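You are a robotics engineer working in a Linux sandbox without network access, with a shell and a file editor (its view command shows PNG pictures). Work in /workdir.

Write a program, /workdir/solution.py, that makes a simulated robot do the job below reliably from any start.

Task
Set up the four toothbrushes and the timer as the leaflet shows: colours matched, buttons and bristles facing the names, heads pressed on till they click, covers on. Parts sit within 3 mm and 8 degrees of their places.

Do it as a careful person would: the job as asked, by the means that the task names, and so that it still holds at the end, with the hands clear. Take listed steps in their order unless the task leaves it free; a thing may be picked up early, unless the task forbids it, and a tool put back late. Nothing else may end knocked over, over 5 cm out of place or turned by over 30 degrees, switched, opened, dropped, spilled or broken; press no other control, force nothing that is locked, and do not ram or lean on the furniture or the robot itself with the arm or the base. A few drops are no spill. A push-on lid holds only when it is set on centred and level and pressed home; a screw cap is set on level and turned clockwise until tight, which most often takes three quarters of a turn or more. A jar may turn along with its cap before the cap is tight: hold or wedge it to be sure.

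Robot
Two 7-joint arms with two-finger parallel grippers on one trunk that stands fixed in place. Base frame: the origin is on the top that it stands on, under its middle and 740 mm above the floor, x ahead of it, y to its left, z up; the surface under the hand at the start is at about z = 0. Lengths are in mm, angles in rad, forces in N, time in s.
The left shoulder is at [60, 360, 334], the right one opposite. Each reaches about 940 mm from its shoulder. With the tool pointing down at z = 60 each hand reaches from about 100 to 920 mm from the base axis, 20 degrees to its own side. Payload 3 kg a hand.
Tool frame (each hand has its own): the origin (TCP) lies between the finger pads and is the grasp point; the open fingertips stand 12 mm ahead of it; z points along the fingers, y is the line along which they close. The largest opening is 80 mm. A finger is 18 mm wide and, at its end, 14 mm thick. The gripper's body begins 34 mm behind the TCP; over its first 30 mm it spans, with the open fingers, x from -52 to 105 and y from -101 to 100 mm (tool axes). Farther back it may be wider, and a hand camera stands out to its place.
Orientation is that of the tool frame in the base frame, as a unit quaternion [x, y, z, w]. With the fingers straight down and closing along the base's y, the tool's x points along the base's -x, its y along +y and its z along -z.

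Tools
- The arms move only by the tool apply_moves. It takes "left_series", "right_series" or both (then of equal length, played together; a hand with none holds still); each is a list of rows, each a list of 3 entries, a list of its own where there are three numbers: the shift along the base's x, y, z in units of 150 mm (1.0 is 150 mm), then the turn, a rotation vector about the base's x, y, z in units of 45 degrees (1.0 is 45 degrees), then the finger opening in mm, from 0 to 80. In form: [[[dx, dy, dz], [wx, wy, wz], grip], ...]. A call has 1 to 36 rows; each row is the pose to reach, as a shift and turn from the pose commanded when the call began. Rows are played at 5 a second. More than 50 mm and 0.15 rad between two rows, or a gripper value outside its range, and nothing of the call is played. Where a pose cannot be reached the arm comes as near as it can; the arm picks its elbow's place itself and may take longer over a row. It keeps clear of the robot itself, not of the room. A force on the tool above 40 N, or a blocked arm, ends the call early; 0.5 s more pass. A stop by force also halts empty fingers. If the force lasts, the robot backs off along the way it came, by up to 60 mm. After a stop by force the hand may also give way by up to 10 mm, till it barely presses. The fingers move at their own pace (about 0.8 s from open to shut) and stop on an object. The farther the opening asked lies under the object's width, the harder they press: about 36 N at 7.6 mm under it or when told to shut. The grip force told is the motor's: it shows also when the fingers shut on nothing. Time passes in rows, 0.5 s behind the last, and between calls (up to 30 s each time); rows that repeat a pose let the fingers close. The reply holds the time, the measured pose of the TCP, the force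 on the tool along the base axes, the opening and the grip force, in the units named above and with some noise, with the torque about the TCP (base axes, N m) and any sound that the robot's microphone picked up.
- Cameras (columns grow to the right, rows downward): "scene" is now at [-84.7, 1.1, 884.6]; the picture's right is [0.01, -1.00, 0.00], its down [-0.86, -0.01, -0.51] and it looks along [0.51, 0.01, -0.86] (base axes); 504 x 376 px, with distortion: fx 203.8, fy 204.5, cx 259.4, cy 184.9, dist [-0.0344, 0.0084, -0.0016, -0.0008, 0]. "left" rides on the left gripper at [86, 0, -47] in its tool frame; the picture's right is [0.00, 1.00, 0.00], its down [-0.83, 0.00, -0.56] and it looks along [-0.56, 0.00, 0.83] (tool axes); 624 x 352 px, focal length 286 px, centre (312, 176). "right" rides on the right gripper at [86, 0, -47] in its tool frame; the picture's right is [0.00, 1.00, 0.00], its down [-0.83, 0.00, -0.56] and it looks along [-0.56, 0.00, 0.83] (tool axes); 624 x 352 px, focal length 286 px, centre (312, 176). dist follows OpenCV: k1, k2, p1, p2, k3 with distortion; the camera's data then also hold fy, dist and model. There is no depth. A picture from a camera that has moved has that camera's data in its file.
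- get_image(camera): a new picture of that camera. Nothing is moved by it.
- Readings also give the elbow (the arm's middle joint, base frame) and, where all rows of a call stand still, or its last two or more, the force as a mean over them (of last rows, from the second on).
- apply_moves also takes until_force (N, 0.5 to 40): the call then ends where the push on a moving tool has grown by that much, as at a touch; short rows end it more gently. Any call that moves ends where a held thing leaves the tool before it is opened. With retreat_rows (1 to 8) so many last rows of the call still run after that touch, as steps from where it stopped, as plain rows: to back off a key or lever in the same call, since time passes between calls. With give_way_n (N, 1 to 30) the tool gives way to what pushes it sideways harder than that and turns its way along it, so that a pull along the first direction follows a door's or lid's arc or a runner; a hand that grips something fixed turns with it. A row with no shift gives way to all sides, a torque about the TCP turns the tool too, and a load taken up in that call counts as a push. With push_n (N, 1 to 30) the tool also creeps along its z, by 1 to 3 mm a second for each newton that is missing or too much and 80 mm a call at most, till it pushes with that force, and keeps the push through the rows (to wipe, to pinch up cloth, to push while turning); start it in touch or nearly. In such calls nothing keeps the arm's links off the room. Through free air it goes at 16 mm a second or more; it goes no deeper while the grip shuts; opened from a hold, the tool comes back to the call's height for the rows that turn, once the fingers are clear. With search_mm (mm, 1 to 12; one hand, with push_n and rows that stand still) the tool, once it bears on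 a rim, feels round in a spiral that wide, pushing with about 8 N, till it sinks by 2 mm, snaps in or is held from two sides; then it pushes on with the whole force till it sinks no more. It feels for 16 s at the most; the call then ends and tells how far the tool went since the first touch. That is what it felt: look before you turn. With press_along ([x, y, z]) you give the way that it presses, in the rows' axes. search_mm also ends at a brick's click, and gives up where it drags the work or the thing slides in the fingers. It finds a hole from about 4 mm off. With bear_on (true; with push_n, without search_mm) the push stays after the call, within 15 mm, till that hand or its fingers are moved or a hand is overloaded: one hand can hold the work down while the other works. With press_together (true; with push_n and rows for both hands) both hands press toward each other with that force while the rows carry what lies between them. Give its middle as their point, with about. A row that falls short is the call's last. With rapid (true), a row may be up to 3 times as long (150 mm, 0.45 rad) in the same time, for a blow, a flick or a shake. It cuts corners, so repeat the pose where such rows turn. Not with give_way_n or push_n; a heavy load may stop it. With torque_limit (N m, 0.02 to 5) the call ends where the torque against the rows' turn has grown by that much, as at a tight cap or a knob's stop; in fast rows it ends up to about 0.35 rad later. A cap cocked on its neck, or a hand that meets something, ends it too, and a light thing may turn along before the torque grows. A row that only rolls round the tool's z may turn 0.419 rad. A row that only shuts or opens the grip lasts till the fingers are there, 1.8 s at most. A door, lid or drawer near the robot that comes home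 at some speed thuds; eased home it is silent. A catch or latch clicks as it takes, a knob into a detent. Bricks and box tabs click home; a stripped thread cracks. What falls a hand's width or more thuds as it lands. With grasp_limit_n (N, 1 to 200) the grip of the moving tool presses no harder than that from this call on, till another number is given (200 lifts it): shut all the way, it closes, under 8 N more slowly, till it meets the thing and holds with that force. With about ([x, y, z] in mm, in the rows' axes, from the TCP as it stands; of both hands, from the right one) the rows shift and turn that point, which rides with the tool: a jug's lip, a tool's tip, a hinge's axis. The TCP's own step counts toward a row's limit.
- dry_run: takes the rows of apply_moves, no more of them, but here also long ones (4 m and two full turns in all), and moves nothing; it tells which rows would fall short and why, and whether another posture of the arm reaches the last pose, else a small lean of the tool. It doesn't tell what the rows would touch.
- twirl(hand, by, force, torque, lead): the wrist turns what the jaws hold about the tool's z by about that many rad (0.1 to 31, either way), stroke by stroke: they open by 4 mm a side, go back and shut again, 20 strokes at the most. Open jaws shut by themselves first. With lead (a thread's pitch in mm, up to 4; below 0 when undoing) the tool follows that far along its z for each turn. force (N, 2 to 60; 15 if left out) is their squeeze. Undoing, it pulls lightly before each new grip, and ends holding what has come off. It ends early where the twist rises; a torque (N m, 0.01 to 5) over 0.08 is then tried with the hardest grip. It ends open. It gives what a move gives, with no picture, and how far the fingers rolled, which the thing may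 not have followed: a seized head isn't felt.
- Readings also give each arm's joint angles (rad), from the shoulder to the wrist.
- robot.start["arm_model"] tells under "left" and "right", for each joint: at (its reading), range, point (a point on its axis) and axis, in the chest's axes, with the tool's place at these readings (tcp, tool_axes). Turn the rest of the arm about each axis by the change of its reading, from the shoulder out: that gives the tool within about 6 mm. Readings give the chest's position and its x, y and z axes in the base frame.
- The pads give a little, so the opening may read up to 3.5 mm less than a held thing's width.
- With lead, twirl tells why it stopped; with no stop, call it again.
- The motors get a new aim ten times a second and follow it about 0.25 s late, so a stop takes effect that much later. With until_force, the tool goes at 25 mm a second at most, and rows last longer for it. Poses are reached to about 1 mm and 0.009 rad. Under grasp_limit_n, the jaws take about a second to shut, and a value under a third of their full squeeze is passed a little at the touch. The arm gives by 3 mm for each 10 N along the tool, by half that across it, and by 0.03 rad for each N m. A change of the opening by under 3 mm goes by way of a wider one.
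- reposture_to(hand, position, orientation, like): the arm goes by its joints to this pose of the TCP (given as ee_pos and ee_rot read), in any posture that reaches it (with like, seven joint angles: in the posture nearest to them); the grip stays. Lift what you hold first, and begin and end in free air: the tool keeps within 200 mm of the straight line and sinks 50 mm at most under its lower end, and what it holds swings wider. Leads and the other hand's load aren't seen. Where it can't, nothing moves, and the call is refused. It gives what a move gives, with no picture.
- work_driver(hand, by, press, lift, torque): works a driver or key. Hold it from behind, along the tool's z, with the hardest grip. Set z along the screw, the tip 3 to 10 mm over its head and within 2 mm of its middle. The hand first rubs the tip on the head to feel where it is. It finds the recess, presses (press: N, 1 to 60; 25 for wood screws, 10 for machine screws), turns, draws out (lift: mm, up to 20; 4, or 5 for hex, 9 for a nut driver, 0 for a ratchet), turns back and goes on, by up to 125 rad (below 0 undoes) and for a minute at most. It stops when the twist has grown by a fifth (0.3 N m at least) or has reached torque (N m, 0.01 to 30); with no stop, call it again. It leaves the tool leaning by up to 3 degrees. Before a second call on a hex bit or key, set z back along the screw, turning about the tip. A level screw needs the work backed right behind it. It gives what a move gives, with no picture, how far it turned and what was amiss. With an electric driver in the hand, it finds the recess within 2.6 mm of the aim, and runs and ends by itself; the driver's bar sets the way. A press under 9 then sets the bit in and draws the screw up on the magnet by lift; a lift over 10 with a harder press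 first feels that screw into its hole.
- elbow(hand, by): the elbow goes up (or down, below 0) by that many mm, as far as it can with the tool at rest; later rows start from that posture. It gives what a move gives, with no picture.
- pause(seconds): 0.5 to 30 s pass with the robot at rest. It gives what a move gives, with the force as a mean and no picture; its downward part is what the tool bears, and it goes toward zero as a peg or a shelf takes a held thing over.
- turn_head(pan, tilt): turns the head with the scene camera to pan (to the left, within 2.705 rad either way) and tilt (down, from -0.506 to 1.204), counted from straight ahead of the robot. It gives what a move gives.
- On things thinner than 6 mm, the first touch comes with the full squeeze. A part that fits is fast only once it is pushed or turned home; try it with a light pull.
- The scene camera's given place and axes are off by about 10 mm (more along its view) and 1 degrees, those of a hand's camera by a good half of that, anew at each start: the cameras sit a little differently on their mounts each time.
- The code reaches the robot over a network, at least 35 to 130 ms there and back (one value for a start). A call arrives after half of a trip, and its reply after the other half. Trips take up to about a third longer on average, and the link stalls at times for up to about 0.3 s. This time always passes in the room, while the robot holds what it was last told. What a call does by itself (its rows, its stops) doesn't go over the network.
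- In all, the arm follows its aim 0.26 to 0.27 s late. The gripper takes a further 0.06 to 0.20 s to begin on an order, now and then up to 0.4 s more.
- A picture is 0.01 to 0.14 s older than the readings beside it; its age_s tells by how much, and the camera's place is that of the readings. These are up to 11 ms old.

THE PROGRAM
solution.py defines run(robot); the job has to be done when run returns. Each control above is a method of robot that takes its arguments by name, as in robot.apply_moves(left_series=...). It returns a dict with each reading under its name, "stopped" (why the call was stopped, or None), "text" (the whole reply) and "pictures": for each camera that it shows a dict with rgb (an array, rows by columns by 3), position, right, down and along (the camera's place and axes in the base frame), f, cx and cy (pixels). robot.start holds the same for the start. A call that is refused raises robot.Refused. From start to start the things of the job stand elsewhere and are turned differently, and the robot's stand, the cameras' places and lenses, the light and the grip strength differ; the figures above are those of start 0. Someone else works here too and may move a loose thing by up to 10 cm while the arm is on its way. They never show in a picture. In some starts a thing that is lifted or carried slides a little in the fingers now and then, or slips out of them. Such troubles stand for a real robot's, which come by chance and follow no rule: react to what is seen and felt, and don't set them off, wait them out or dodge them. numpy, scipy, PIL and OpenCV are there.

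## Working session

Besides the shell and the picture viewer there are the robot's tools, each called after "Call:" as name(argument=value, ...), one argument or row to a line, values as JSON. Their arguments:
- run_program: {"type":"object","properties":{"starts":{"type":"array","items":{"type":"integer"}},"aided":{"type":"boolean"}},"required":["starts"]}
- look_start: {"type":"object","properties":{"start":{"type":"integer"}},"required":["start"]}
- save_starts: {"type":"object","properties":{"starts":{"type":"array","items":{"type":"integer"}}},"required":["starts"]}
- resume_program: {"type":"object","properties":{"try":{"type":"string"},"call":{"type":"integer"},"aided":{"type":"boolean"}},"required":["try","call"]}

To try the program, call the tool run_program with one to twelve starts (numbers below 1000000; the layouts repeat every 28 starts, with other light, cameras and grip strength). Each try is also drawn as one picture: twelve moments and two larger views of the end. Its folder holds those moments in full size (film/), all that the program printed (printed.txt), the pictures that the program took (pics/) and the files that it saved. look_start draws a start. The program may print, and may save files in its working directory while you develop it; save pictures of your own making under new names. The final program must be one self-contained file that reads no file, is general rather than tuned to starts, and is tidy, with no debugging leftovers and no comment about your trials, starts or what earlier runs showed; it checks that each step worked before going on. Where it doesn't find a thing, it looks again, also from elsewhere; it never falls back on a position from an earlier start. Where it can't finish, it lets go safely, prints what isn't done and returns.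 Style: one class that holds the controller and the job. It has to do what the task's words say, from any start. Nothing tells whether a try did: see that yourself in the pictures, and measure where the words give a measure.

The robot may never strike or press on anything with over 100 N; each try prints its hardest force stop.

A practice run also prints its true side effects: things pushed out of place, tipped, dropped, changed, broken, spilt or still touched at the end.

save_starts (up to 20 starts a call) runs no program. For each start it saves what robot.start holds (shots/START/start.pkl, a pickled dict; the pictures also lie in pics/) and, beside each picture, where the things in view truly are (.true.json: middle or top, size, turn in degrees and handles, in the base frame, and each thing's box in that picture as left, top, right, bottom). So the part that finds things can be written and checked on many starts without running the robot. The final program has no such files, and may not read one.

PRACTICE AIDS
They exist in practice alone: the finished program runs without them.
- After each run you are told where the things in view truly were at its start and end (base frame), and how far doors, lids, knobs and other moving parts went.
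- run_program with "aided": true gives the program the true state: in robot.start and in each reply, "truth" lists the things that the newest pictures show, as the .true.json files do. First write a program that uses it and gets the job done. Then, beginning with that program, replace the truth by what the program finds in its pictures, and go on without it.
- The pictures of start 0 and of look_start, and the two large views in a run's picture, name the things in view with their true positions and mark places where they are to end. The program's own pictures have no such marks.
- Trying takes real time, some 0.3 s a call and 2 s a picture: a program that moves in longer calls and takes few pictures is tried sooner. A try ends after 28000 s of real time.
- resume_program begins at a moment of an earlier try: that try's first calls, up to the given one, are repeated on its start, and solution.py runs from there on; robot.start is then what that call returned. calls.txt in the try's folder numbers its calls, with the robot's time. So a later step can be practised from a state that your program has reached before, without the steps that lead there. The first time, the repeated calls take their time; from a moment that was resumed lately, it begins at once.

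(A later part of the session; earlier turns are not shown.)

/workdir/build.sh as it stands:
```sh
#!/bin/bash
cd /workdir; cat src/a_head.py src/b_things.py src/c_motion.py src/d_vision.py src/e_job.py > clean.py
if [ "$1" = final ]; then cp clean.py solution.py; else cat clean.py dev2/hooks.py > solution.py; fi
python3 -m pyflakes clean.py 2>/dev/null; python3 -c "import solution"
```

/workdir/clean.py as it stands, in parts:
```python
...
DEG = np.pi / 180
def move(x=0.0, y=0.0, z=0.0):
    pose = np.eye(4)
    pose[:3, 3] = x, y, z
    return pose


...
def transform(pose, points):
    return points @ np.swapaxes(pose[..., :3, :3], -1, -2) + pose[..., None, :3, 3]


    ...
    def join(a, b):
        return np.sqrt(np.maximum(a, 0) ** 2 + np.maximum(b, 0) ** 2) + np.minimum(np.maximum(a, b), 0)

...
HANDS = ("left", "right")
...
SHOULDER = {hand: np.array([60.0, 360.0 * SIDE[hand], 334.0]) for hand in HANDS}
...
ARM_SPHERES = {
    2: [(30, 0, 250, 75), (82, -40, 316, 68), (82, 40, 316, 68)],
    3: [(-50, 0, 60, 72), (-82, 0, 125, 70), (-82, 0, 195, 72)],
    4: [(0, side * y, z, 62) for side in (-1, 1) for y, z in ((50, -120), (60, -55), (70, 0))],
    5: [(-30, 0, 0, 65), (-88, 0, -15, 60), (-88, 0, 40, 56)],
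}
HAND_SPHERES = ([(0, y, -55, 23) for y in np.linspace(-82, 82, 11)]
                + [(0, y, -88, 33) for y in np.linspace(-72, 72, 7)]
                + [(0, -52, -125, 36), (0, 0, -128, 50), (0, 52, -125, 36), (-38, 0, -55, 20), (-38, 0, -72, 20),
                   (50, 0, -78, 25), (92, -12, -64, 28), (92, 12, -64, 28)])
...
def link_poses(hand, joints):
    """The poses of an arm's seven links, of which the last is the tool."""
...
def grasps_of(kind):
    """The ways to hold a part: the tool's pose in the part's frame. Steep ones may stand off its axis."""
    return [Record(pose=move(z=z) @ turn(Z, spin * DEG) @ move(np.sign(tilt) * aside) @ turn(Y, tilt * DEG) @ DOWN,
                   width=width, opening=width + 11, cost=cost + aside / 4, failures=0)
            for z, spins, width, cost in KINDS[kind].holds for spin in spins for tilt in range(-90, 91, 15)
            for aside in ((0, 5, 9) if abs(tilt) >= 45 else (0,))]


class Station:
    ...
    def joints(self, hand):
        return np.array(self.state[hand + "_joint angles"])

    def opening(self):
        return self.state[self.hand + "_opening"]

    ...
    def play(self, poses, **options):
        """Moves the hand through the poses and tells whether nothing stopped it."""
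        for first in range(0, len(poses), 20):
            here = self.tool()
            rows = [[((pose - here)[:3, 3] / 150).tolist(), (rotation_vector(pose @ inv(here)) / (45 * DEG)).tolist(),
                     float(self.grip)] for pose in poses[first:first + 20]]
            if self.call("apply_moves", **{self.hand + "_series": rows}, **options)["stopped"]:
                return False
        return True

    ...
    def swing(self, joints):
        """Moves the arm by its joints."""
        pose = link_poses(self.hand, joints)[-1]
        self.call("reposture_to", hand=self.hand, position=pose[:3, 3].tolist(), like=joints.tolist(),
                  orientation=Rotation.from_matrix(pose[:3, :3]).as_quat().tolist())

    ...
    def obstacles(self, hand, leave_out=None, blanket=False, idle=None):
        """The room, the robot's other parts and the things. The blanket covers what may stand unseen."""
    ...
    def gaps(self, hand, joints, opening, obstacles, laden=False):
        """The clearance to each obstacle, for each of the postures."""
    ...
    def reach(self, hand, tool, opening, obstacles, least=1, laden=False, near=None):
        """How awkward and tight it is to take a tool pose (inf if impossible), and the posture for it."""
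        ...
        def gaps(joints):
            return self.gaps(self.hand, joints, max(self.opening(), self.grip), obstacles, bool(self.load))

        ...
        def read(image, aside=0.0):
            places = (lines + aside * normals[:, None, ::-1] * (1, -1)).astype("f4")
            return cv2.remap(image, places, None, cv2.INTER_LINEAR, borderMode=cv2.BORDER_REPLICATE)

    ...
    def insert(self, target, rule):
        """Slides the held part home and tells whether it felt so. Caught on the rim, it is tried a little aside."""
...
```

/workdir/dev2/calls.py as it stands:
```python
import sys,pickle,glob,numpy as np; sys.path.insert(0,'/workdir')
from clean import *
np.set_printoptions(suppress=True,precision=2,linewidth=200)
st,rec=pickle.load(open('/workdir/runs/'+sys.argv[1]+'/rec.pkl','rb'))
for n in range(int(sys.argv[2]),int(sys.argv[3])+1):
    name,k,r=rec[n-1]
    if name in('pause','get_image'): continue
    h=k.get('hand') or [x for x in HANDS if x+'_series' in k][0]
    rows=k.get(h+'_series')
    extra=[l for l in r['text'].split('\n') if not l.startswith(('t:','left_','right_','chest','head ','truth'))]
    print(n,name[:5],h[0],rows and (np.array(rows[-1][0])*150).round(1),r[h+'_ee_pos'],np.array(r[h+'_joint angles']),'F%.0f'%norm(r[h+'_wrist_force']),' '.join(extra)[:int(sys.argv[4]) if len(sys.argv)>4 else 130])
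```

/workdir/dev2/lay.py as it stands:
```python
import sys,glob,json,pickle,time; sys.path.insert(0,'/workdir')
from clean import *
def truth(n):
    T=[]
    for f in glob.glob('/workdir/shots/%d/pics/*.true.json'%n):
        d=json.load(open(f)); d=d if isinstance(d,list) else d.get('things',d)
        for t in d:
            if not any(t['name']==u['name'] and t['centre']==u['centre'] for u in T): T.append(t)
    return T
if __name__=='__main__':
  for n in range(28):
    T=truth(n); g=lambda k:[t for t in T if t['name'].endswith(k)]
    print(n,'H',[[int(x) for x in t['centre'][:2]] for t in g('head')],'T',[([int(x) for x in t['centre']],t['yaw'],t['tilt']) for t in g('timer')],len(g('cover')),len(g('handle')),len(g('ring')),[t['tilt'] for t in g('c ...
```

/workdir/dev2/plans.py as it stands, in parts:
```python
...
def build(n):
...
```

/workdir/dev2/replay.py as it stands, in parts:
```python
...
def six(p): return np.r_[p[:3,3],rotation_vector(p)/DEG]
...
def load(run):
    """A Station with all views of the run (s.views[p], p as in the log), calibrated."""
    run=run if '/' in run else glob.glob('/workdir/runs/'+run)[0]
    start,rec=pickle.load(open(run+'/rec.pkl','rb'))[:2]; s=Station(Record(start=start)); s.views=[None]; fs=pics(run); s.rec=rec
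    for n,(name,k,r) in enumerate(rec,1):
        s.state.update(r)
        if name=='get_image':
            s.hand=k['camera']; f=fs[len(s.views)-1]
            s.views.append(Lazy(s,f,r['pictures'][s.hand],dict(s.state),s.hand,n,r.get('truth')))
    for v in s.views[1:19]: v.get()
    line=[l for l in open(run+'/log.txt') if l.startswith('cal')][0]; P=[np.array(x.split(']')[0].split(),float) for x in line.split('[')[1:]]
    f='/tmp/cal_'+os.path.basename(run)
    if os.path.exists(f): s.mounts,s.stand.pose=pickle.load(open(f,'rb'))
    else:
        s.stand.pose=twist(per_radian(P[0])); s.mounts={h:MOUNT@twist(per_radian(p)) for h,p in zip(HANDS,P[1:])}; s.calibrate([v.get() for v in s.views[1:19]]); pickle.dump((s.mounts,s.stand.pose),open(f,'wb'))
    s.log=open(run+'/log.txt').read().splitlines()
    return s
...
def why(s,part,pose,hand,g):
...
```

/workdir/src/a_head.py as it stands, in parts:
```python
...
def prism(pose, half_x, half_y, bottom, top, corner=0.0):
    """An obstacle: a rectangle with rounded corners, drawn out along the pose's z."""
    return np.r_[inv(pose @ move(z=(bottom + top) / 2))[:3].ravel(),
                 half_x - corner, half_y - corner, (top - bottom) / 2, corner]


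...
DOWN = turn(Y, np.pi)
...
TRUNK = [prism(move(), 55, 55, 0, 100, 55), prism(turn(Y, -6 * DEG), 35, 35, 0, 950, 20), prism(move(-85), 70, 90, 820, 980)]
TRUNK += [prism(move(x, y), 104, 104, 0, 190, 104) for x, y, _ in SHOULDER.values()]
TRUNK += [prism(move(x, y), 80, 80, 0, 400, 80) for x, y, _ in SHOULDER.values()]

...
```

```bash
cd /workdir; ./sm '020_start14' '020_start1' '020_start3' | cut -c1-230
```

```text
== 020_start1
timer p #88 PLNone18.8tim r.63 r.54 h.53 a.53 h.52u1.4 a.52 r.55
timer p #132 PLpurple19.0t r.85 r.72 h.68 !!the stand is not where it was seen
timer p #172 PLpurple12.5t h.66u1.4 a.00 h.71 a.82 I6T z0.4 r.72(2)
timer p #192 PLpurple2.2ti r.80 r.79 h.54 a.83 h.54 a.88 I6T z0.0 r.80
handle b #230 PLblue4.9hand r.62 r.60 h.46u1.2 a.82 h.40 a.80 I6T z0.2 r.56
handle p #268 PLpink5.4hand r.60 r.60 h.38 a.83 h.46 a.80 I6T z0.1 r.58
handle g #309 PLgreen5.8han r.68 r.65 h.42 a.79 h.45 a.82 I6T z0.0 r.65
handle o #348 PLorange5.7ha r.71 r.66 h.54u1.2 a.84 h.59 a.79 I6T z0.8 r.66
ring b #390 r.53 r.68 r.66 r.69
handle b #402 PLblue4.9hand r.61 r.53 h.35 a.82 h.42 a.81 I3T z-0.2 r.55
ring b #441 PRblue4.9ring r.71 r.67 h.43 a.58 h.43 a.50 I6T z0.1 r.59
ring p #488 PRpink3.0ring r.72 r.72 h.53 a.67 h.58 a.62 I6T z0.0 r.55
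ring g #526 PRgreen6.1rin r.70 r.69 h.72 a.64 h.72 a.59 I4T z-0.1 r.55
ring o #562 PRorange4.6ri r.81 r.79 h.72 a.81 h.73 a.75 I6T z0.7 r.70
head b #606 PRblue3.1head r.45(112) r.49(112) h.37(342) a.21 h.37(343) a.27 I7Tc z0.2 r.60(343)
head p #651 PRpink3.9head r.37 r.40 h.62 a.55 h.63 a.58 I7Tc z-0.1 r.65
head g #691 PRgreen4.2hea r.32 r.37 h.59 a.53 h.62 a.54 I7Tc z-0.1 r.66
head o #733 PRorange4.4he r.33 r.39 h.55 a.57 h.61 a.68 I7Tc z0.1 r.65
cover b #775 PRblue3.9cove r.44 r.64 h.68 a.68 h.70 a.65 I6T z0.1 r.66
cover p #812 PRpink7.1cove r.75 r.70 h.54u5.8 a.35 h.60 a.39 I6T z0.4 r.64
cover g #851 PRgreen11.5co r.64 r.72 h.49 a.47 h.53 a.75 I6T z-0.4 r.68
cover o #893 PRorange13.1c r.73 !!the hand did not get to its place
cover o #951 PRorange13.8c r.62 r.64 !!the hand did not get to its place
cover o #1013 PRorange15.7c r.67 !!the hand did not get to its place
cover o #1070 PRorange21.6c r.72 !!the hand did not get to its place
cover o #1126 PRorange21.8c r.62 !!the hand did not get to its place
cover o #1188 PRorange17.3c r.65 !!the hand did not get to its place
cover o #1246 PRorange23.5c r.67 !!the hand did not get to its place
== 020_start14
timer p #74 PLpurple3.8ti r.65 r.63 h.54 a.81 h.49 a.86 I6T z0.1 r.76
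handle b #112 PLblue5.5hand r.58 r.62 h.40u1.3 a.86 h.43 a.85 I6T z-1.0 r.54
handle p #152 PLpink4.9hand r.66 r.66 h.46u1.9 a.84 h.50 a.84 I6T z-0.4 r.61
handle g #194 PLgreen4.9han r.64 r.68 h.44 a.85 h.42 a.85 I6T z-0.1 r.59
handle o #234 PLorange4.8ha r.68 r.67 h.55 a.87 h.56 a.82 I6T z-0.0 r.69
ring b #276 r.57 r.61 r.67 r.62
handle b #288 PLblue5.3hand r.44 r.43 h.38u1.6 !!the stand is not where it was seen
handle b #325 PLblue3.0hand h.37u4.1 a.00 h.34 a.82 I3T z0.5 r.39
ring b #343 PLblue5.6ring r.85 r.79 h.43 a.46 h.39 a.47 I6T z0.4 r.63
ring p #383 PLpink3.2ring r.78 r.78 h.55 a.62 h.54 a.60 I6T z-0.3 r.63
ring g #423 PLgreen6.6rin r.81 r.78 h.61 a.64 h.60 a.55 I6T z1.4 r.61
ring o #464 PLorange3.8ri r.83 r.76 h.76 a.66 h.74 a.62 I6T z-0.0 r.66
head b #502 PRblue3.3head r.44 r.46 h.47 a.27 h.47 a.35 I6Tc z0.2 r.58
head p #542 PRpink2.9head r.47(112) r.47(112) h.47(110) a.55 h.43(54) a.70 I7Tc z-0.2 r.60(54)
head g #582 PRgreen3.1hea r.47(56) r.46(56) h.44(164) a.47 h.47u1.2(164) a.64 I7Tc z-1.3 r.65(163)
head o #622 PRorange4.2he r.46 r.47 h.39 a.64 h.43 a.82 I6Tc z-0.2 r.54
cover b #659 PRblue2.7cove r.60 r.56 h.66u1.7 a.71 h.64 a.57 I6T z1.6 r.55
cover p #701 PRpink4.0cove r.57 r.54 h.63u1.5(1) a.50 h.61 a.51 I6T z1.3 r.58
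cover g #740 PRgreen12.5co r.55 r.50 !!the hand did not get to its place
cover g #796 PRgreen13.1co r.57 r.55 !!the hand did not get to its place
cover g #857 PRgreen17.1co r.61 r.65 h.54 a.53 h.54 a.57 I6T z0.1 r.66
cover o #899 PRorange20.5c r.52 r.48 !!the hand did not get to its place
cover o #956 PRorange21.2c r.55 r.57 !!the hand did not get to its place
cover o #1015 PRorange29.0c r.55 r.51 !!the hand did not get to its place
cover o #1076 PRorange29.2c r.57 r.58 !!the hand did not get to its place
cover o #1137 PRorange37.0c r.55 r.49 !!the hand did not get to its place
== 020_start3
timer p #72 PRpurple11.2t r.80 r.56 h.56u2.0(2) a.87 h.55 a.79 I6T z1.5 r.70
handle b #116 PLblue6.3hand r.75 r.70 h.44u2.2 a.82 h.46 a.82 I6T z-0.0 r.57
handle p #165 PLpink5.2hand r.73 r.69 h.48 a.86 h.49u2.9 a.83 I6T z-0.4 r.65
handle g #208 PLgreen5.6han r.67 r.70 h.50 a.88 h.48 a.87 I6T z0.5 r.64
handle o #248 PLorange5.8ha r.81 r.77 h.60(2) a.86 h.52(1) a.86 I6T z1.4 r.69
ring b #287 r.69 r.67 r.61 r.70
handle o #299 PLorange4.8ha r.67 r.59 h.52u1.4 a.84 h.51 a.84 I6T z0.3 r.66
ring b #337 PLblue5.1ring r.77 r.74 h.53 a.47 h.52 a.36 I6T z-0.3 r.57
ring p #378 PLpink3.5ring r.79 r.81 h.48 a.62 h.47 a.59 I3T z-0.1 r.65
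ring g #416 PRgreen6.1rin r.79 r.75 h.60 a.70 h.59 a.67 I6T z-0.4 r.67
ring o #467 PLorange3.9ri r.84 r.82 h.78 a.76 h.79 a.72 I6T z0.6 r.69
head b #512 PLblue5.0head r.54 r.54 h.63 a.31 h.67 a.37 I7Tc z0.0 r.68
head p #555 PRpink3.9head r.37(112)
head p #563 PRpink3.4head r.32(111) r.35(111) h.52(111) a.68 h.46u1.4(42) a.67 I7Tc z-1.4 r.58(42)
head g #606 PRgreen2.6hea r.38(56) r.42(56) h.54(124) a.59 h.56(125) a.59 I7Tc z-0.1 r.65(124)
head o #645 PRorange3.1he r.34 r.41 h.52 a.67 h.56 a.73 I7Tc z0.1 r.65
cover b #685 PLblue4.0cove r.71 r.29(84) !!the cover is not where it was seen Fco r.73
cover b #733 PLblue4.5cove r.73 r.76 h.70 a.72 h.71 a.63 I6T z-0.1 r.72
cover p #781 PRpink3.9cove r.57 r.56 h.70u1.3 a.51 h.70 a.48 I6T z1.1 r.67
cover g #828 PRgreen2.1cov r.69 r.64 h.68u1.8(2) a.68 h.67 a.63 I6T z1.6 r.55
cover o #868 PLorange15.9c r.60 r.61 !!the hand did not get to its place
cover o #928 PRorange14.9c !!the arm was stopped on its way
cover o #973 PRorange15.4c !!the arm was stopped on its way
cover o #1022 PLorange18.7c r.61 r.65 h.62 a.51 h.61 a.63 I6T z-0.2 r.70
end e #1064 r.81 r.62 r.65 r.62 r.60
end e #1076
```

```bash
cd /workdir; cat > dev2/guard.py <<'E'
import sys,pickle,glob,numpy as np,re; sys.path.insert(0,'/workdir')
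from clean import *
np.set_printoptions(suppress=True,precision=1,linewidth=200)
from collections import Counter
C=Counter(); rows=[]
for run in sorted(glob.glob('/workdir/runs/0[12]*')):
    try: st,rec=pickle.load(open(run+'/rec.pkl','rb'))[:2]
    except Exception as e: continue
    for n,(name,k,r) in enumerate(rec,1):
        if name not in('apply_moves','reposture_to'): continue
        h=k.get('hand') or [x for x in HANDS if x+'_series' in k][0]
        extra=' '.join(l for l in r['text'].split('\n') if not l.startswith(('t:','left_','right_','chest','head ','truth')))
        C[re.sub(r'[-\d.]+','#',extra)[:230]]+=1
        T=move(*r[h+'_ee_pos']); T[:3,:3]=Rotation.from_quat(r[h+'_ee_rot']).as_matrix()
        rows.append((run[-11:],n,h,T,np.array(r[h+'_joint angles']),extra,r[h+'_opening']))
pickle.dump(rows,open('/tmp/guard.pkl','wb'))
for k,v in C.most_common(25): print(v,k)
E
python3 dev2/guard.py
```

```text
3645 left joints allow a turn about the tool's z of: [#, #]
2598 right joints allow a turn about the tool's z of: [#, #]
1700 
174 left joints allow a turn about the tool's z of: [#, #] stopped in row # (left hand): the force on the tool changed by as much as was asked; the commanded pose now lies on the row's line, as far along as the tool got
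88 right joints allow a turn about the tool's z of: [#, #] stopped in row # (right hand): the force on the tool changed by as much as was asked; the commanded pose now lies on the row's line, as far along as the tool got
72 right hand out of reach, approached as far as the arm can: row # (row #: the arm would meet the robot's body; short by # mm and # rad) right joints allow a turn about the tool's z of: [#, #]
24 right joints allow a turn about the tool's z of: [#, #] heard: snap stopped in row # (right hand): the force on the tool changed by as much as was asked; the commanded pose now lies on the row's line, as far along as the tool got
9 left joints allow a turn about the tool's z of: [#, #] heard: snap stopped in row # (left hand): the force on the tool changed by as much as was asked; the commanded pose now lies on the row's line, as far along as the tool got
6 stops so far: #, the hardest at # N
6 left hand out of reach, approached as far as the arm can: row # (row #: the arm would meet the robot's body; short by # mm and # rad) left joints allow a turn about the tool's z of: [#, #]
5 left joints allow a turn about the tool's z of: [#, #] heard: snap
3 right hand out of reach, approached as far as the arm can: row # (row #: joint #, # at its end (# is at the shoulder); short by # mm and # rad) right joints allow a turn about the tool's z of: [#, #]
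2 left joints allow a turn about the tool's z of: [#, #] the left forearm leant on something, up to # N stops so far: # stopped in row # (left hand): the arm was blocked (forearm on something outside); the commanded pose is now the 
2 right joints allow a turn about the tool's z of: [#, #] heard: snap
2 right joints allow a turn about the tool's z of: [#, #] stops so far: #, the hardest at # N stopped in row # (right hand): the force on the tool passed its limit at # N (the readings are from after the stop) (hand on the robot's b
1 right joints allow a turn about the tool's z of: [#, #] the right forearm leant on something, up to # N hardest press of base, trunk or arm so far: # N stops so far: # stopped in row # (right hand): the arm was blocked (forearm on
1 right joints allow a turn about the tool's z of: [#, #] stops so far: #, the hardest at # N
```

```bash
cd /workdir; cat > dev2/guard2.py <<'E'
import sys,pickle,glob,numpy as np,re; sys.path.insert(0,'/workdir')
from clean import *
np.set_printoptions(suppress=True,precision=1,linewidth=200)
rows=pickle.load(open('/tmp/guard.pkl','rb')); last=None
for run,n,h,T,q,ex,op in rows:
    if 'robot\'s b' in ex or 'at its end' in ex:
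        key=(run,n//12)
        if last and last[0]==run and n-last[1]<3: last=(run,n); continue
        last=(run,n)
        sh=SHOULDER[h]; axis=np.array([[sh[0],sh[1],z] for z in (0,100,200,300)])
        loc=transform(inv(T),axis)
        print(run,n,h[0],T[:3,3],'tilt %.0f'%(np.arccos(-T[2,2])/DEG),'ax0',loc[0].round(),'ax200',loc[2].round(),'q',q,re.findall(r'short by \S+ mm|passed.*body|joint \d',ex))
E
python3 dev2/guard2.py | cut -c1-220
```

```text
/020_start1 906 r [ 202.8 -286.2   78. ] tilt 15 ax0 [-79. 124. 102.] ax200 [-131.  124.  -91.] q [ 0.6  0.2 -0.5  2.8 -2.6 -0.4 -0.1] ['short by 11.0 mm']
/020_start1 966 r [ 202.  -285.1   71.6] tilt 15 ax0 [  81. -123.   96.] ax200 [ 131. -124.  -98.] q [ 0.4  0.2 -0.4  2.8 -2.6 -0.4 -3.2] ['short by 4.0 mm']
/020_start1 972 r [ 202.  -285.4   69.4] tilt 15 ax0 [  82. -122.   94.] ax200 [ 134. -122.  -99.] q [ 0.4  0.2 -0.3  2.8 -2.6 -0.4 -3.3] ['short by 16.0 mm']
/020_start1 1029 r [ 188.8 -281.3  109.4] tilt 0 ax0 [-123.  -88.  109.] ax200 [-122.  -88.  -91.] q [-0.2 -0.2  0.6  3.  -2.9 -0.3 -1. ] ['short by 18.0 mm']
/020_start1 1081 r [ 203.2 -286.8   80.3] tilt 15 ax0 [-78. 124. 104.] ax200 [-130.  124.  -89.] q [ 0.6  0.2 -0.5  2.8 -2.6 -0.4 -0.1] ['short by 14.0 mm']
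/020_start1 1145 r [ 202.7 -285.8   74.3] tilt 15 ax0 [  80. -123.   99.] ax200 [ 132. -124.  -94.] q [ 0.4  0.2 -0.4  2.8 -2.6 -0.4 -3.2] ['short by 8.0 mm']
/020_start1 1202 r [ 189.7 -280.3  122.7] tilt 0 ax0 [-89. 123. 123.] ax200 [-89. 124. -77.] q [-0.2 -0.2  0.6  3.  -2.8 -0.4  0.4] ['short by 9.0 mm']
/020_start1 1264 r [ 191.7 -279.6  109. ] tilt 1 ax0 [-126.  -90.  108.] ax200 [-125.  -89.  -92.] q [-0.3 -0.2  0.6  3.  -2.8 -0.3 -1.1] ['short by 17.0 mm']
020_start14 754 r [ 207.4 -453.1   50.3] tilt 15 ax0 [ -78. -147.   72.] ax200 [-129. -147. -121.] q [-0.4  0.3  0.3  2.8  2.4 -0.3  0.2] ['short by 4.0 mm']
020_start14 813 r [ 206.9 -452.1   46.9] tilt 15 ax0 [ 77. 147.  69.] ax200 [ 129.  146. -124.] q [-0.4  0.3  0.3  2.8  2.3 -0.3 -2.9] ['short by 9.0 mm']
020_start14 913 r [ 207.2 -452.6   48.2] tilt 15 ax0 [ -78. -146.   71.] ax200 [-130. -147. -122.] q [-0.4  0.3  0.3  2.8  2.4 -0.3  0.2] ['short by 10.0 mm']
020_start14 972 r [ 207.7 -451.2   47.6] tilt 15 ax0 [ 78. 146.  70.] ax200 [ 130.  146. -123.] q [-0.4  0.3  0.3  2.8  2.3 -0.3 -2.8] ['short by 9.0 mm']
020_start14 1031 r [ 207.1 -453.4   49.9] tilt 15 ax0 [ -78. -147.   71.] ax200 [-130. -145. -122.] q [-0.3  0.3  0.2  2.8  2.4 -0.3  0.2] ['short by 4.0 mm']
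020_start14 1094 r [ 208.3 -451.5   53. ] tilt 15 ax0 [ 77. 147.  75.] ax200 [ 128.  147. -118.] q [-0.4  0.3  0.4  2.8  2.4 -0.3 -2.9] ['short by 8.0 mm']
020_start14 1155 r [ 207.  -453.    47.9] tilt 15 ax0 [ -79. -146.   70.] ax200 [-130. -146. -123.] q [-0.3  0.3  0.2  2.8  2.4 -0.3  0.2] ['short by 10.0 mm']
/020_start3 886 l [ 207.  -362.3   35.3] tilt 45 ax0 [-368.  556. -316.] ax200 [-227.  556. -458.] q [0.8 1.1 0.7 1.6 0.5 0.2 1.4] ['short by 8.0 mm']
/020_start3 935 r [ 236.5 -353.6   84.6] tilt 11 ax0 [ -89. -145.   97.] ax200 [-127. -137.  -99.] q [-0.3  0.2  0.7  2.9  2.5 -0.4  0.2] ['short by 10.0 mm']
/020_start3 983 r [ 229.7 -358.9   86.8] tilt 12 ax0 [ 89. 135. 101.] ax200 [129. 126. -95.] q [-0.1  0.1  0.6  2.9  2.6 -0.4 -3. ] ['short by 3.0 mm']
/020_start3 1042 l [ 206.3 -363.8   46. ] tilt 45 ax0 [-371.  560. -309.] ax200 [-230.  560. -450.] q [0.7 1.1 0.7 1.6 0.5 0.3 1.4] ['short by 7.0 mm']
```

```bash
cd /workdir; cat > dev2/guard3.py <<'E'
import sys,pickle,glob,numpy as np,re; sys.path.insert(0,'/workdir')
from clean import *
np.set_printoptions(suppress=True,precision=1,linewidth=200)
rows=pickle.load(open('/tmp/guard.pkl','rb')); last=None
H=np.array(HAND_SPHERES); groups={'body':H[:11],'top':H[11:18],'flange':H[18:21],'back':H[21:23],'cam':H[23:]}
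def ds(h,T,q):
    out={}; L=link_poses(h,q); ax=np.array([s[:2] for s in SHOULDER.values()])
    for k,(pose,g) in {**{k:(T,g) for k,g in groups.items()},'l5':(L[4],np.array(ARM_SPHERES[4])),'l6':(L[5],np.array(ARM_SPHERES[5]))}.items():
        c=transform(pose,g[:,:3]); d=norm(c[:,None,:2]-ax,axis=2).min(1)-g[:,3]; d[c[:,2]>400]=999; out[k]=(d.min(),c[d.argmin(),2])
    return out
ok=[]
for run,n,h,T,q,ex,op in rows:
    d=ds(h,T,q); bad='robot\'s b' in ex
    if bad:
        if last and last[0]==run and n-last[1]<3: last=(run,n); continue
        last=(run,n); print('BAD',run[-7:],n,h[0],' '.join('%s %.0f@%.0f'%(k,*v) for k,v in d.items()),'q456',q[3:6])
    else: ok.append((run,n,h,d,q))
for k in ok[0][3]:
    seen=set()
    for r in sorted(ok,key=lambda r:r[3][k][0]):
        if (r[0],r[1]//25) in seen: continue
        seen.add((r[0],r[1]//25))
        if len(seen)==1: print('OK',k,end=': ')
        print('%.0f@%.0f(%s#%d)'%(*r[3][k],r[0].split('t')[-1],r[1]),end=' ')
        if len(seen)>5: break
    print()
E
python3 dev2/guard3.py | cut -c1-220
```

```text
BAD _start1 906 r body 101@131 top 103@163 flange 117@199 back 127@141 cam 186@140 l5 166@376 l6 135@240 q456 [ 2.8 -2.6 -0.4]
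BAD _start1 966 r body 101@125 top 102@157 flange 116@193 back 177@115 cam 88@157 l5 172@370 l6 135@233 q456 [ 2.8 -2.6 -0.4]
BAD _start1 972 r body 102@122 top 103@154 flange 118@190 back 177@112 cam 87@155 l5 172@367 l6 135@231 q456 [ 2.8 -2.6 -0.4]
BAD _start1 1029 r body 99@165 top 90@198 flange 91@235 back 102@181 cam 169@188 l5 147@369 l6 91@331 q456 [ 3.  -2.9 -0.3]
BAD _start1 1081 r body 101@133 top 102@165 flange 117@201 back 128@143 cam 186@143 l5 165@378 l6 135@242 q456 [ 2.8 -2.6 -0.4]
BAD _start1 1145 r body 101@128 top 103@160 flange 117@195 back 177@118 cam 88@160 l5 173@371 l6 136@236 q456 [ 2.8 -2.6 -0.4]
BAD _start1 1202 r body 76@178 top 70@211 flange 79@248 back 114@178 cam 161@201 l5 139@380 l6 93@344 q456 [ 3.  -2.8 -0.4]
BAD _start1 1264 r body 103@163 top 93@196 flange 94@234 back 105@181 cam 172@187 l5 145@369 l6 93@331 q456 [ 3.  -2.8 -0.3]
BAD start14 754 r body 103@103 top 105@135 flange 122@171 back 143@113 cam 194@113 l5 159@233 l6 145@212 q456 [ 2.8  2.4 -0.3]
BAD start14 813 r body 102@100 top 104@132 flange 120@168 back 185@90 cam 108@132 l5 155@230 l6 144@209 q456 [ 2.8  2.3 -0.3]
BAD start14 913 r body 103@102 top 105@134 flange 122@169 back 143@111 cam 194@111 l5 163@230 l6 145@210 q456 [ 2.8  2.4 -0.3]
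BAD start14 972 r body 103@101 top 105@132 flange 121@168 back 186@91 cam 108@133 l5 154@231 l6 144@209 q456 [ 2.8  2.3 -0.3]
BAD start14 1031 r body 103@102 top 105@134 flange 121@170 back 143@113 cam 194@112 l5 165@230 l6 143@211 q456 [ 2.8  2.4 -0.3]
BAD start14 1094 r body 103@106 top 105@138 flange 121@174 back 186@96 cam 108@138 l5 158@236 l6 145@214 q456 [ 2.8  2.4 -0.3]
BAD start14 1155 r body 103@101 top 105@133 flange 121@169 back 143@111 cam 194@110 l5 168@229 l6 145@209 q456 [ 2.8  2.4 -0.3]
BAD _start3 886 l body 108@74 top 123@98 flange 152@124 back 173@48 cam 98@146 l5 119@239 l6 171@188 q456 [1.6 0.5 0.2]
BAD _start3 935 r body 106@135 top 106@168 flange 118@205 back 140@146 cam 194@152 l5 150@388 l6 137@248 q456 [ 2.9  2.5 -0.4]
BAD _start3 983 r body 104@137 top 104@170 flange 116@207 back 182@133 cam 92@167 l5 156@388 l6 132@250 q456 [ 2.9  2.6 -0.4]
BAD _start3 1042 l body 108@85 top 123@108 flange 151@134 back 173@58 cam 97@156 l5 119@248 l6 171@197 q456 [1.6 0.5 0.3]
OK body: 76@191(1#1198) 76@222(1#1207) 99@164(1#1267) 99@165(1#1033) 101@133(1#1085) 101@184(1#911) 
OK top: 70@223(1#1198) 70@255(1#1207) 90@198(1#1033) 92@221(1#1260) 102@216(1#911) 103@164(1#1085) 
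OK flange: 79@260(1#1198) 79@292(1#1207) 91@235(1#1033) 93@258(1#1260) 116@269(3#985) 116@263(1#1024) 
OK back: 102@181(1#1033) 103@205(1#1260) 113@190(1#1198) 114@222(1#1207) 117@204(1#1024) 118@259(18#128) 
OK cam: 87@155(1#968) 87@155(1#976) 88@160(1#1149) 92@167(3#984) 96@252(14#877) 97@142(14#874) 
OK l5: 86@222(0#807) 88@397(19#698) 88@394(19#700) 96@358(18#665) 97@233(22#337) 101@329(0#797) 
OK l6: 90@331(1#1033) 92@355(1#1260) 93@357(1#1198) 93@390(1#1207) 97@356(1#1024) 132@250(3#984) 
```

```bash
cd /workdir; python3 - <<'E'
import re
p='src/a_head.py'; s=open(p).read()
s=s.replace('''TRUNK += [prism(move(x, y), 104, 104, 0, 190, 104) for x, y, _ in SHOULDER.values()]
TRUNK += [prism(move(x, y), 80, 80, 0, 400, 80) for x, y, _ in SHOULDER.values()]''','''TRUNK += [prism(move(x, y), radius, radius, 0, top, radius) for radius, top in ((104, 120), (80, 400))
          for x, y, _ in SHOULDER.values()]''')
open(p,'w').write(s)
E
./build.sh; ./pl 1 3 14 22 0 12
```

```text
1 col16> 
  FAIL timer purple [ 219. -304.   27.]noik0:238,head0:201,col0:18,tray0:16 / head0:324,tray0:51,table0:39,noik0:39 / self0:325,ok:282,stand0:139,noik0:129 / ok:336,self0:326,stand0:168,noik0:155
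14 cor19 cor20> 48s
3 col22 40s
```

```bash
cd /workdir; ./lg 020_start1 1 45; BOX='(0,0,624,352)' python3 dev2/replay.py 020_start1 0.9 2 19 20 21 22
```

```text
cal 0.11241183196035777 [231.7 -62.7 0 0 0 -53.1] [3.7 3.1 1.6 -0.3 -0.5 -0.2] [2.9 0.1 -5.2 -0.4 0 0.2]
  find timer:purple [220.2 -303.6 23.9 77.7 52.5 47.8] 0.91
  find handle:blue [359.6 208.3 4.0 0 0 0] 0.65
  #75 p18 refine handle:blue True sup 0.64 [359.0 209.2 4.0 0 0 -87.0] moved 1.1 TRUE d[-0.   0.2  0. ] yaw -87.0
  find handle:pink [353.5 318.9 4.0 0 0 0] 0.60
  #75 p18 refine handle:pink True sup 0.63 [353.2 321.0 4.0 0 0 -92.0] moved 2.2 TRUE d[0.2 0.  0. ] yaw -87.0
  find handle:green [361.2 153.3 4.0 0 0 0] 0.61
  #75 p18 refine handle:green True sup 0.67 [362.0 153.4 4.0 0 0 -88.0] moved 0.8 TRUE d[0.  0.4 0. ] yaw -87.0
  find handle:orange [359.4 266.6 4.0 0 0 0] 0.49
  #75 p18 refine handle:orange True sup 0.60 [356.2 265.1 4.0 0 0 -91.0] moved 3.6 TRUE d[0.2 0.1 0. ] yaw -87.0
  find ring:blue [266.1 261.0 10 0 0 -87.2] 0.76
  #75 p18 refine ring:blue True sup 0.77 [266.1 260.5 10 0 0 -87.2] moved 0.4 TRUE d[0.1 0.5 0. ] yaw -87.0
  find ring:pink [271.6 149.1 10 0 0 -87.2] 0.68
  #75 p18 refine ring:pink True sup 0.81 [271.9 148.8 10 0 0 -87.2] moved 0.5 TRUE d[-0.1 -0.2  0. ] yaw -87.0
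  find ring:green [263.4 316.9 10 0 0 -87.2] 0.63
  #75 p18 refine ring:green True sup 0.77 [263.1 316.3 10 0 0 -87.2] moved 0.6 TRUE d[0.1 0.3 0. ] yaw -87.0
  find ring:orange [268.9 205.0 10 0 0 -87.2] 0.70
  #75 p18 refine ring:orange True sup 0.80 [269.0 204.7 10 0 0 -87.2] moved 0.4 TRUE d[-0.  -0.3  0. ] yaw -87.0
  find head:white [321.7 -423.4 4.0 0 0 -89.7] 0.59
  #75 p18 refine head:white True sup 0.45 [324.0 -423.2 4.0 0 0 -90.4] moved 2.3 TRUE d[-0.  -0.2 -0. ] yaw -90
  find head:white [321.9 -479.4 4.0 0 0 -89.7] 0.56
  #75 p18 refine head:white True sup 0.55 [324.5 -479.2 4.0 0 0 -90.3] moved 2.5 TRUE d[  0.5 -56.2  -0. ] yaw -90
  find head:white [324.4 -367.4 4.0 0 0 -89.7] 0.46
  #75 p18 refine head:white True sup 0.42 [323.7 -367.1 4.0 0 0 -89.3] moved 0.8 TRUE d[ 0.7 -0.1 -0. ] yaw -90
  find head:white [324.2 -308.4 4.0 0 0 -89.7] 0.44
  #75 p18 refine head:white True sup 0.43 [323.2 -311.2 4.0 0 0 -90.1] moved 3.0 TRUE d[ 0.2 -0.2 -0. ] yaw -90
  find cover:aqua [393.9 -329.4 4.0 0 0 0] 0.78
  #75 p18 refine cover:aqua True sup 0.64 [393.4 -329.7 4.0 0 0 -58.0] moved 0.6 TRUE d[0.4 0.3 0. ] yaw -59.0
  find cover:aqua [279.1 -475.4 4.0 0 0 0] 0.74
  #75 p18 refine cover:aqua True sup 0.68 [279.1 -473.6 4.0 0 0 -1.2] moved 1.8 TRUE d[ 0.1 -0.6  0. ] yaw 179.0
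  find cover:aqua [189.9 -280.7 0 0 0 0] 0.73
  #75 p18 refine cover:aqua True sup 0.60 [189.9 -280.6 0 0 0 67.3] moved 0.1 TRUE d[-0.1  0.4  0. ] yaw 67.0
  find cover:aqua [184.8 -517.5 0 0 0 0] 0.73
  #75 p18 refine cover:aqua True sup 0.64 [184.8 -520 0 0 0 -5.1] moved 2.5 TRUE d[-94.2 -47.   -4. ] yaw 179.0
  #88 p21 refine timer:purple True sup 0.68 [219.0 -304.0 25.9 83.4 55.9 46.4] moved 4.5 TRUE d[ 0.4  0.3 -0.5] yaw -116.0 tilt 97
STEP timer purple #88 t=175
  plan ('left', None, (18.8), '[0 9.0 38.0 -69.3 -69.3 -69.3]') timer 45.5s
  #97 p22 refine timer:purple True sup 0.63 [219.3 -304.2 25.9 83.4 55.9 46.4] moved 0.4 TRUE d[ 0.7  0.1 -0.5] yaw -116.0 tilt 97
  #102 p23 refine timer:purple True sup 0.54 [219.4 -304.3 25.9 83.4 55.9 46.4] moved 0.1 TRUE d[ 0.7  0.1 -0.5] yaw -116.0 tilt 97
  #120 p25 hold sup 0.53 fit [-0.3 0.2 0.4 0.9 0.1 0] used 0 0 open 23.2 TRUE d[ 0.9  0.  -0.3] yaw -135.0 tilt 90
  aim sup 0.53 moved [ 0.1 -0.5] [316.8 63.2 13.0 83.9 37.0 33.1]
  #124 p26 hold sup 0.52 fit [-0.4 -1.1 0.8 -1.3 0.1 0] used 1.4 1 open 23.2 TRUE d[ 0.6 -0.9 -0.9] yaw -135.0 tilt 90
  aim sup 0.52 moved [ 0.3 -0.9] [316.8 63.2 13.0 83.9 37.0 33.1]
  #125 row 20 z [343.5, 36.7, 22.3] F [-0.5, 0.6, 0.8] open 23.2
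  #132 p28 refine timer:purple True sup 0.55 [314.7 65.7 13.0 84.1 36.4 32.5] moved 3.2 TRUE d[-0.6  1.   0. ] yaw -136.0 tilt 90
```

View /tmp/a.png

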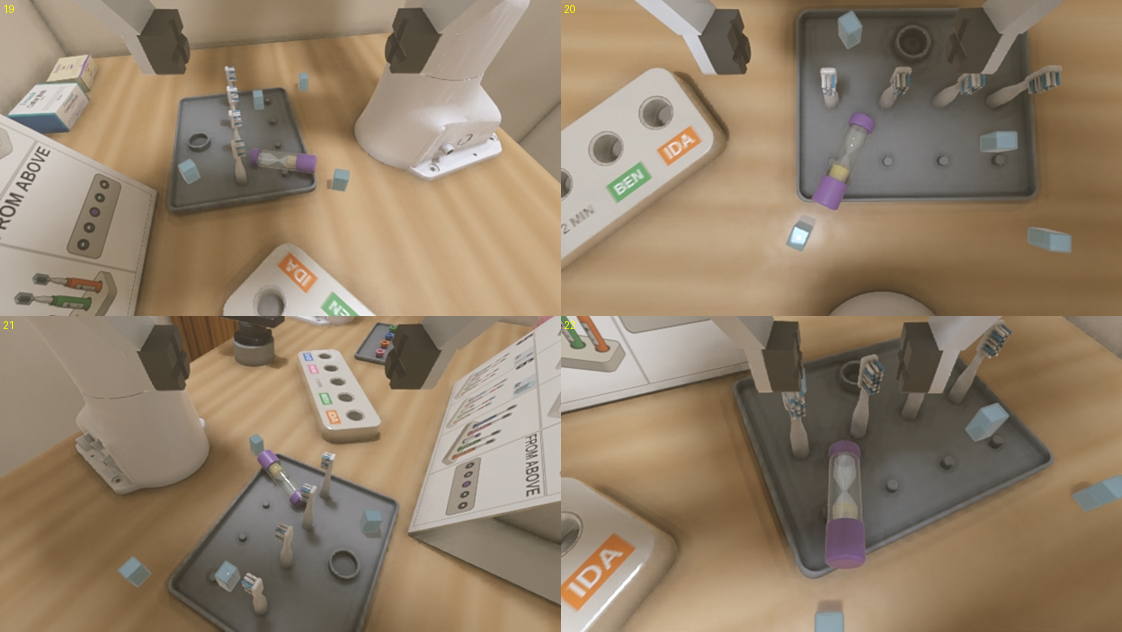

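```bash
cd /workdir; sed -i 's/((104, 120), (80, 400))/((104, 120), (68, 400))/' src/a_head.py; ./build.sh; ./pl 1 3 14 2
```

```text
1 col16> 
  FAIL timer purple [ 219. -304.   27.]noik0:238,head0:201,should0:29,tray0:16 / head0:324,tray0:52,table0:39,noik0:39 / self0:325,ok:282,stand0:139,noik0:129 / ok:336,self0:326,stand0:168,noik0:155
14 cor19 cor20> 42s
3 col22 43s
```

```bash
cd /workdir; python3 dev2/calls.py 020_start1 92 110 0 | cut -c1-150; cat > /tmp/t.py <<'E'
import sys; sys.path.insert(0,'/workdir/dev2')
from plans import *
s=build(1); part=s.parts[0]
for g in grasps_of('timer'):
    w=why(s,part,part.pose,'left',g) if (part.pose@g.pose)[Z,Z]<-.6 else ''
    if w.startswith(('should','ok','col','idle')) or w[-1:] in '12' and w:
        ob=np.vstack([s.obstacles('left',leave_out=part)]); c,j=s.reach('left',part.pose@g.pose,g.opening,ob)
        print(w,six(g.pose@DOWN).round(),j,s.gaps('left',j,g.opening,ob).min().round(1))
print(six(part.pose))
E
cd dev2; python3 /tmp/t.py | sort -t']' -k3 -n -r | head -8
```

```text
92 repos l None [415.2, 200.5, 318.6] [-0.   -0.52  0.42  2.59  0.17  1.03  0.51] F2 
93 repos l None [415.0, -82.8, 270.1] [ 0.34  0.18  0.59  2.02 -0.17  1.04  0.8 ] F1 
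94 repos l None [267.7, -320.5, 139.1] [ 0.74  0.88  0.68  1.44 -0.47  1.05  1.06] F1 
95 apply l [0. 0. 0.] [267.6, -320.5, 139.9] [ 0.74  0.88  0.68  1.45 -0.47  1.04  1.06] F0 
98 apply l [ -7.4   0.  -64.7] [261.0, -319.6, 72.7] [ 0.78  0.98  0.63  1.45 -0.5   0.94  1.07] F1 
99 apply l [-0.8 -0.9  2.4] [259.6, -321.1, 76.4] [ 0.78  0.98  0.63  1.44 -0.49  0.96  1.07] F1 
100 apply l [ 0.6  0.6 -1.3] [260.9, -320.5, 75.4] [ 0.78  0.97  0.63  1.45 -0.5   0.94  1.07] F0 
103 apply l [ -2.5  -0.1 -15. ] [257.3, -320.7, 61.3] [ 0.79  0.99  0.62  1.45 -0.51  0.92  1.07] F1 
104 apply l [ 1.1  0.3 -1. ] [258.2, -320.5, 59.6] [ 0.8   1.    0.61  1.44 -0.5   0.93  1.08] F1 
105 apply l [0.2 0.1 0.7] [259.4, -320.6, 61.0] [ 0.79  0.99  0.62  1.44 -0.5   0.92  1.07] F1 
106 apply l [-1.   0.2 -0.7] [258.4, -320.7, 59.7] [ 0.8   1.    0.61  1.44 -0.5   0.93  1.08] F0 
107 apply l [ -3.7   0.5 -29.2] [254.1, -320.1, 30.6] [ 0.81  1.04  0.59  1.43 -0.52  0.88  1.08] F1 
108 apply l [ 0.6 -0.1 -0.1] [255.7, -320.2, 30.6] [ 0.81  1.04  0.59  1.43 -0.52  0.88  1.07] F1 
109 apply l [-1.  -0.  -0.1] [254.4, -320.1, 30.2] [ 0.81  1.04  0.59  1.43 -0.52  0.88  1.08] F1 
110 apply l [ 0.3 -0.1  0.3] [254.4, -319.9, 31.5] [ 0.82  1.04  0.59  1.42 -0.51  0.89  1.08] F0 
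ok [ -4.   3.  18. -24. -88. -24.] [1.04 0.85 0.27 1.74 0.47 0.4  0.37] 1.3
ok [ -8.   5.  18. -24. -88. -24.] [1.03 0.84 0.27 1.74 0.47 0.4  0.37] 1.2
[ 219.22 -304.28   26.73   25.8    93.88  -14.42]
should0 [ -9.   0.  38.  -0. -90.  -0.] [1.28 0.99 0.02 1.29 0.01 1.01 0.84] -11.5
should0 [ -5.   0.  38.  -0. -90.  -0.] [1.28 1.   0.02 1.3  0.01 1.01 0.84] -11.7
should0 [  0.   0.  38.  -0. -90.  -0.] [1.28 1.   0.02 1.3  0.01 1.   0.84] -11.9
should0 [ -9.   2.  18. -12. -89. -12.] [1.19 0.85 0.11 1.61 0.2  0.66 0.68] -13.1
should0 [ -5.   1.  18. -12. -89. -12.] [1.19 0.86 0.11 1.6  0.2  0.65 0.68] -13.7
```

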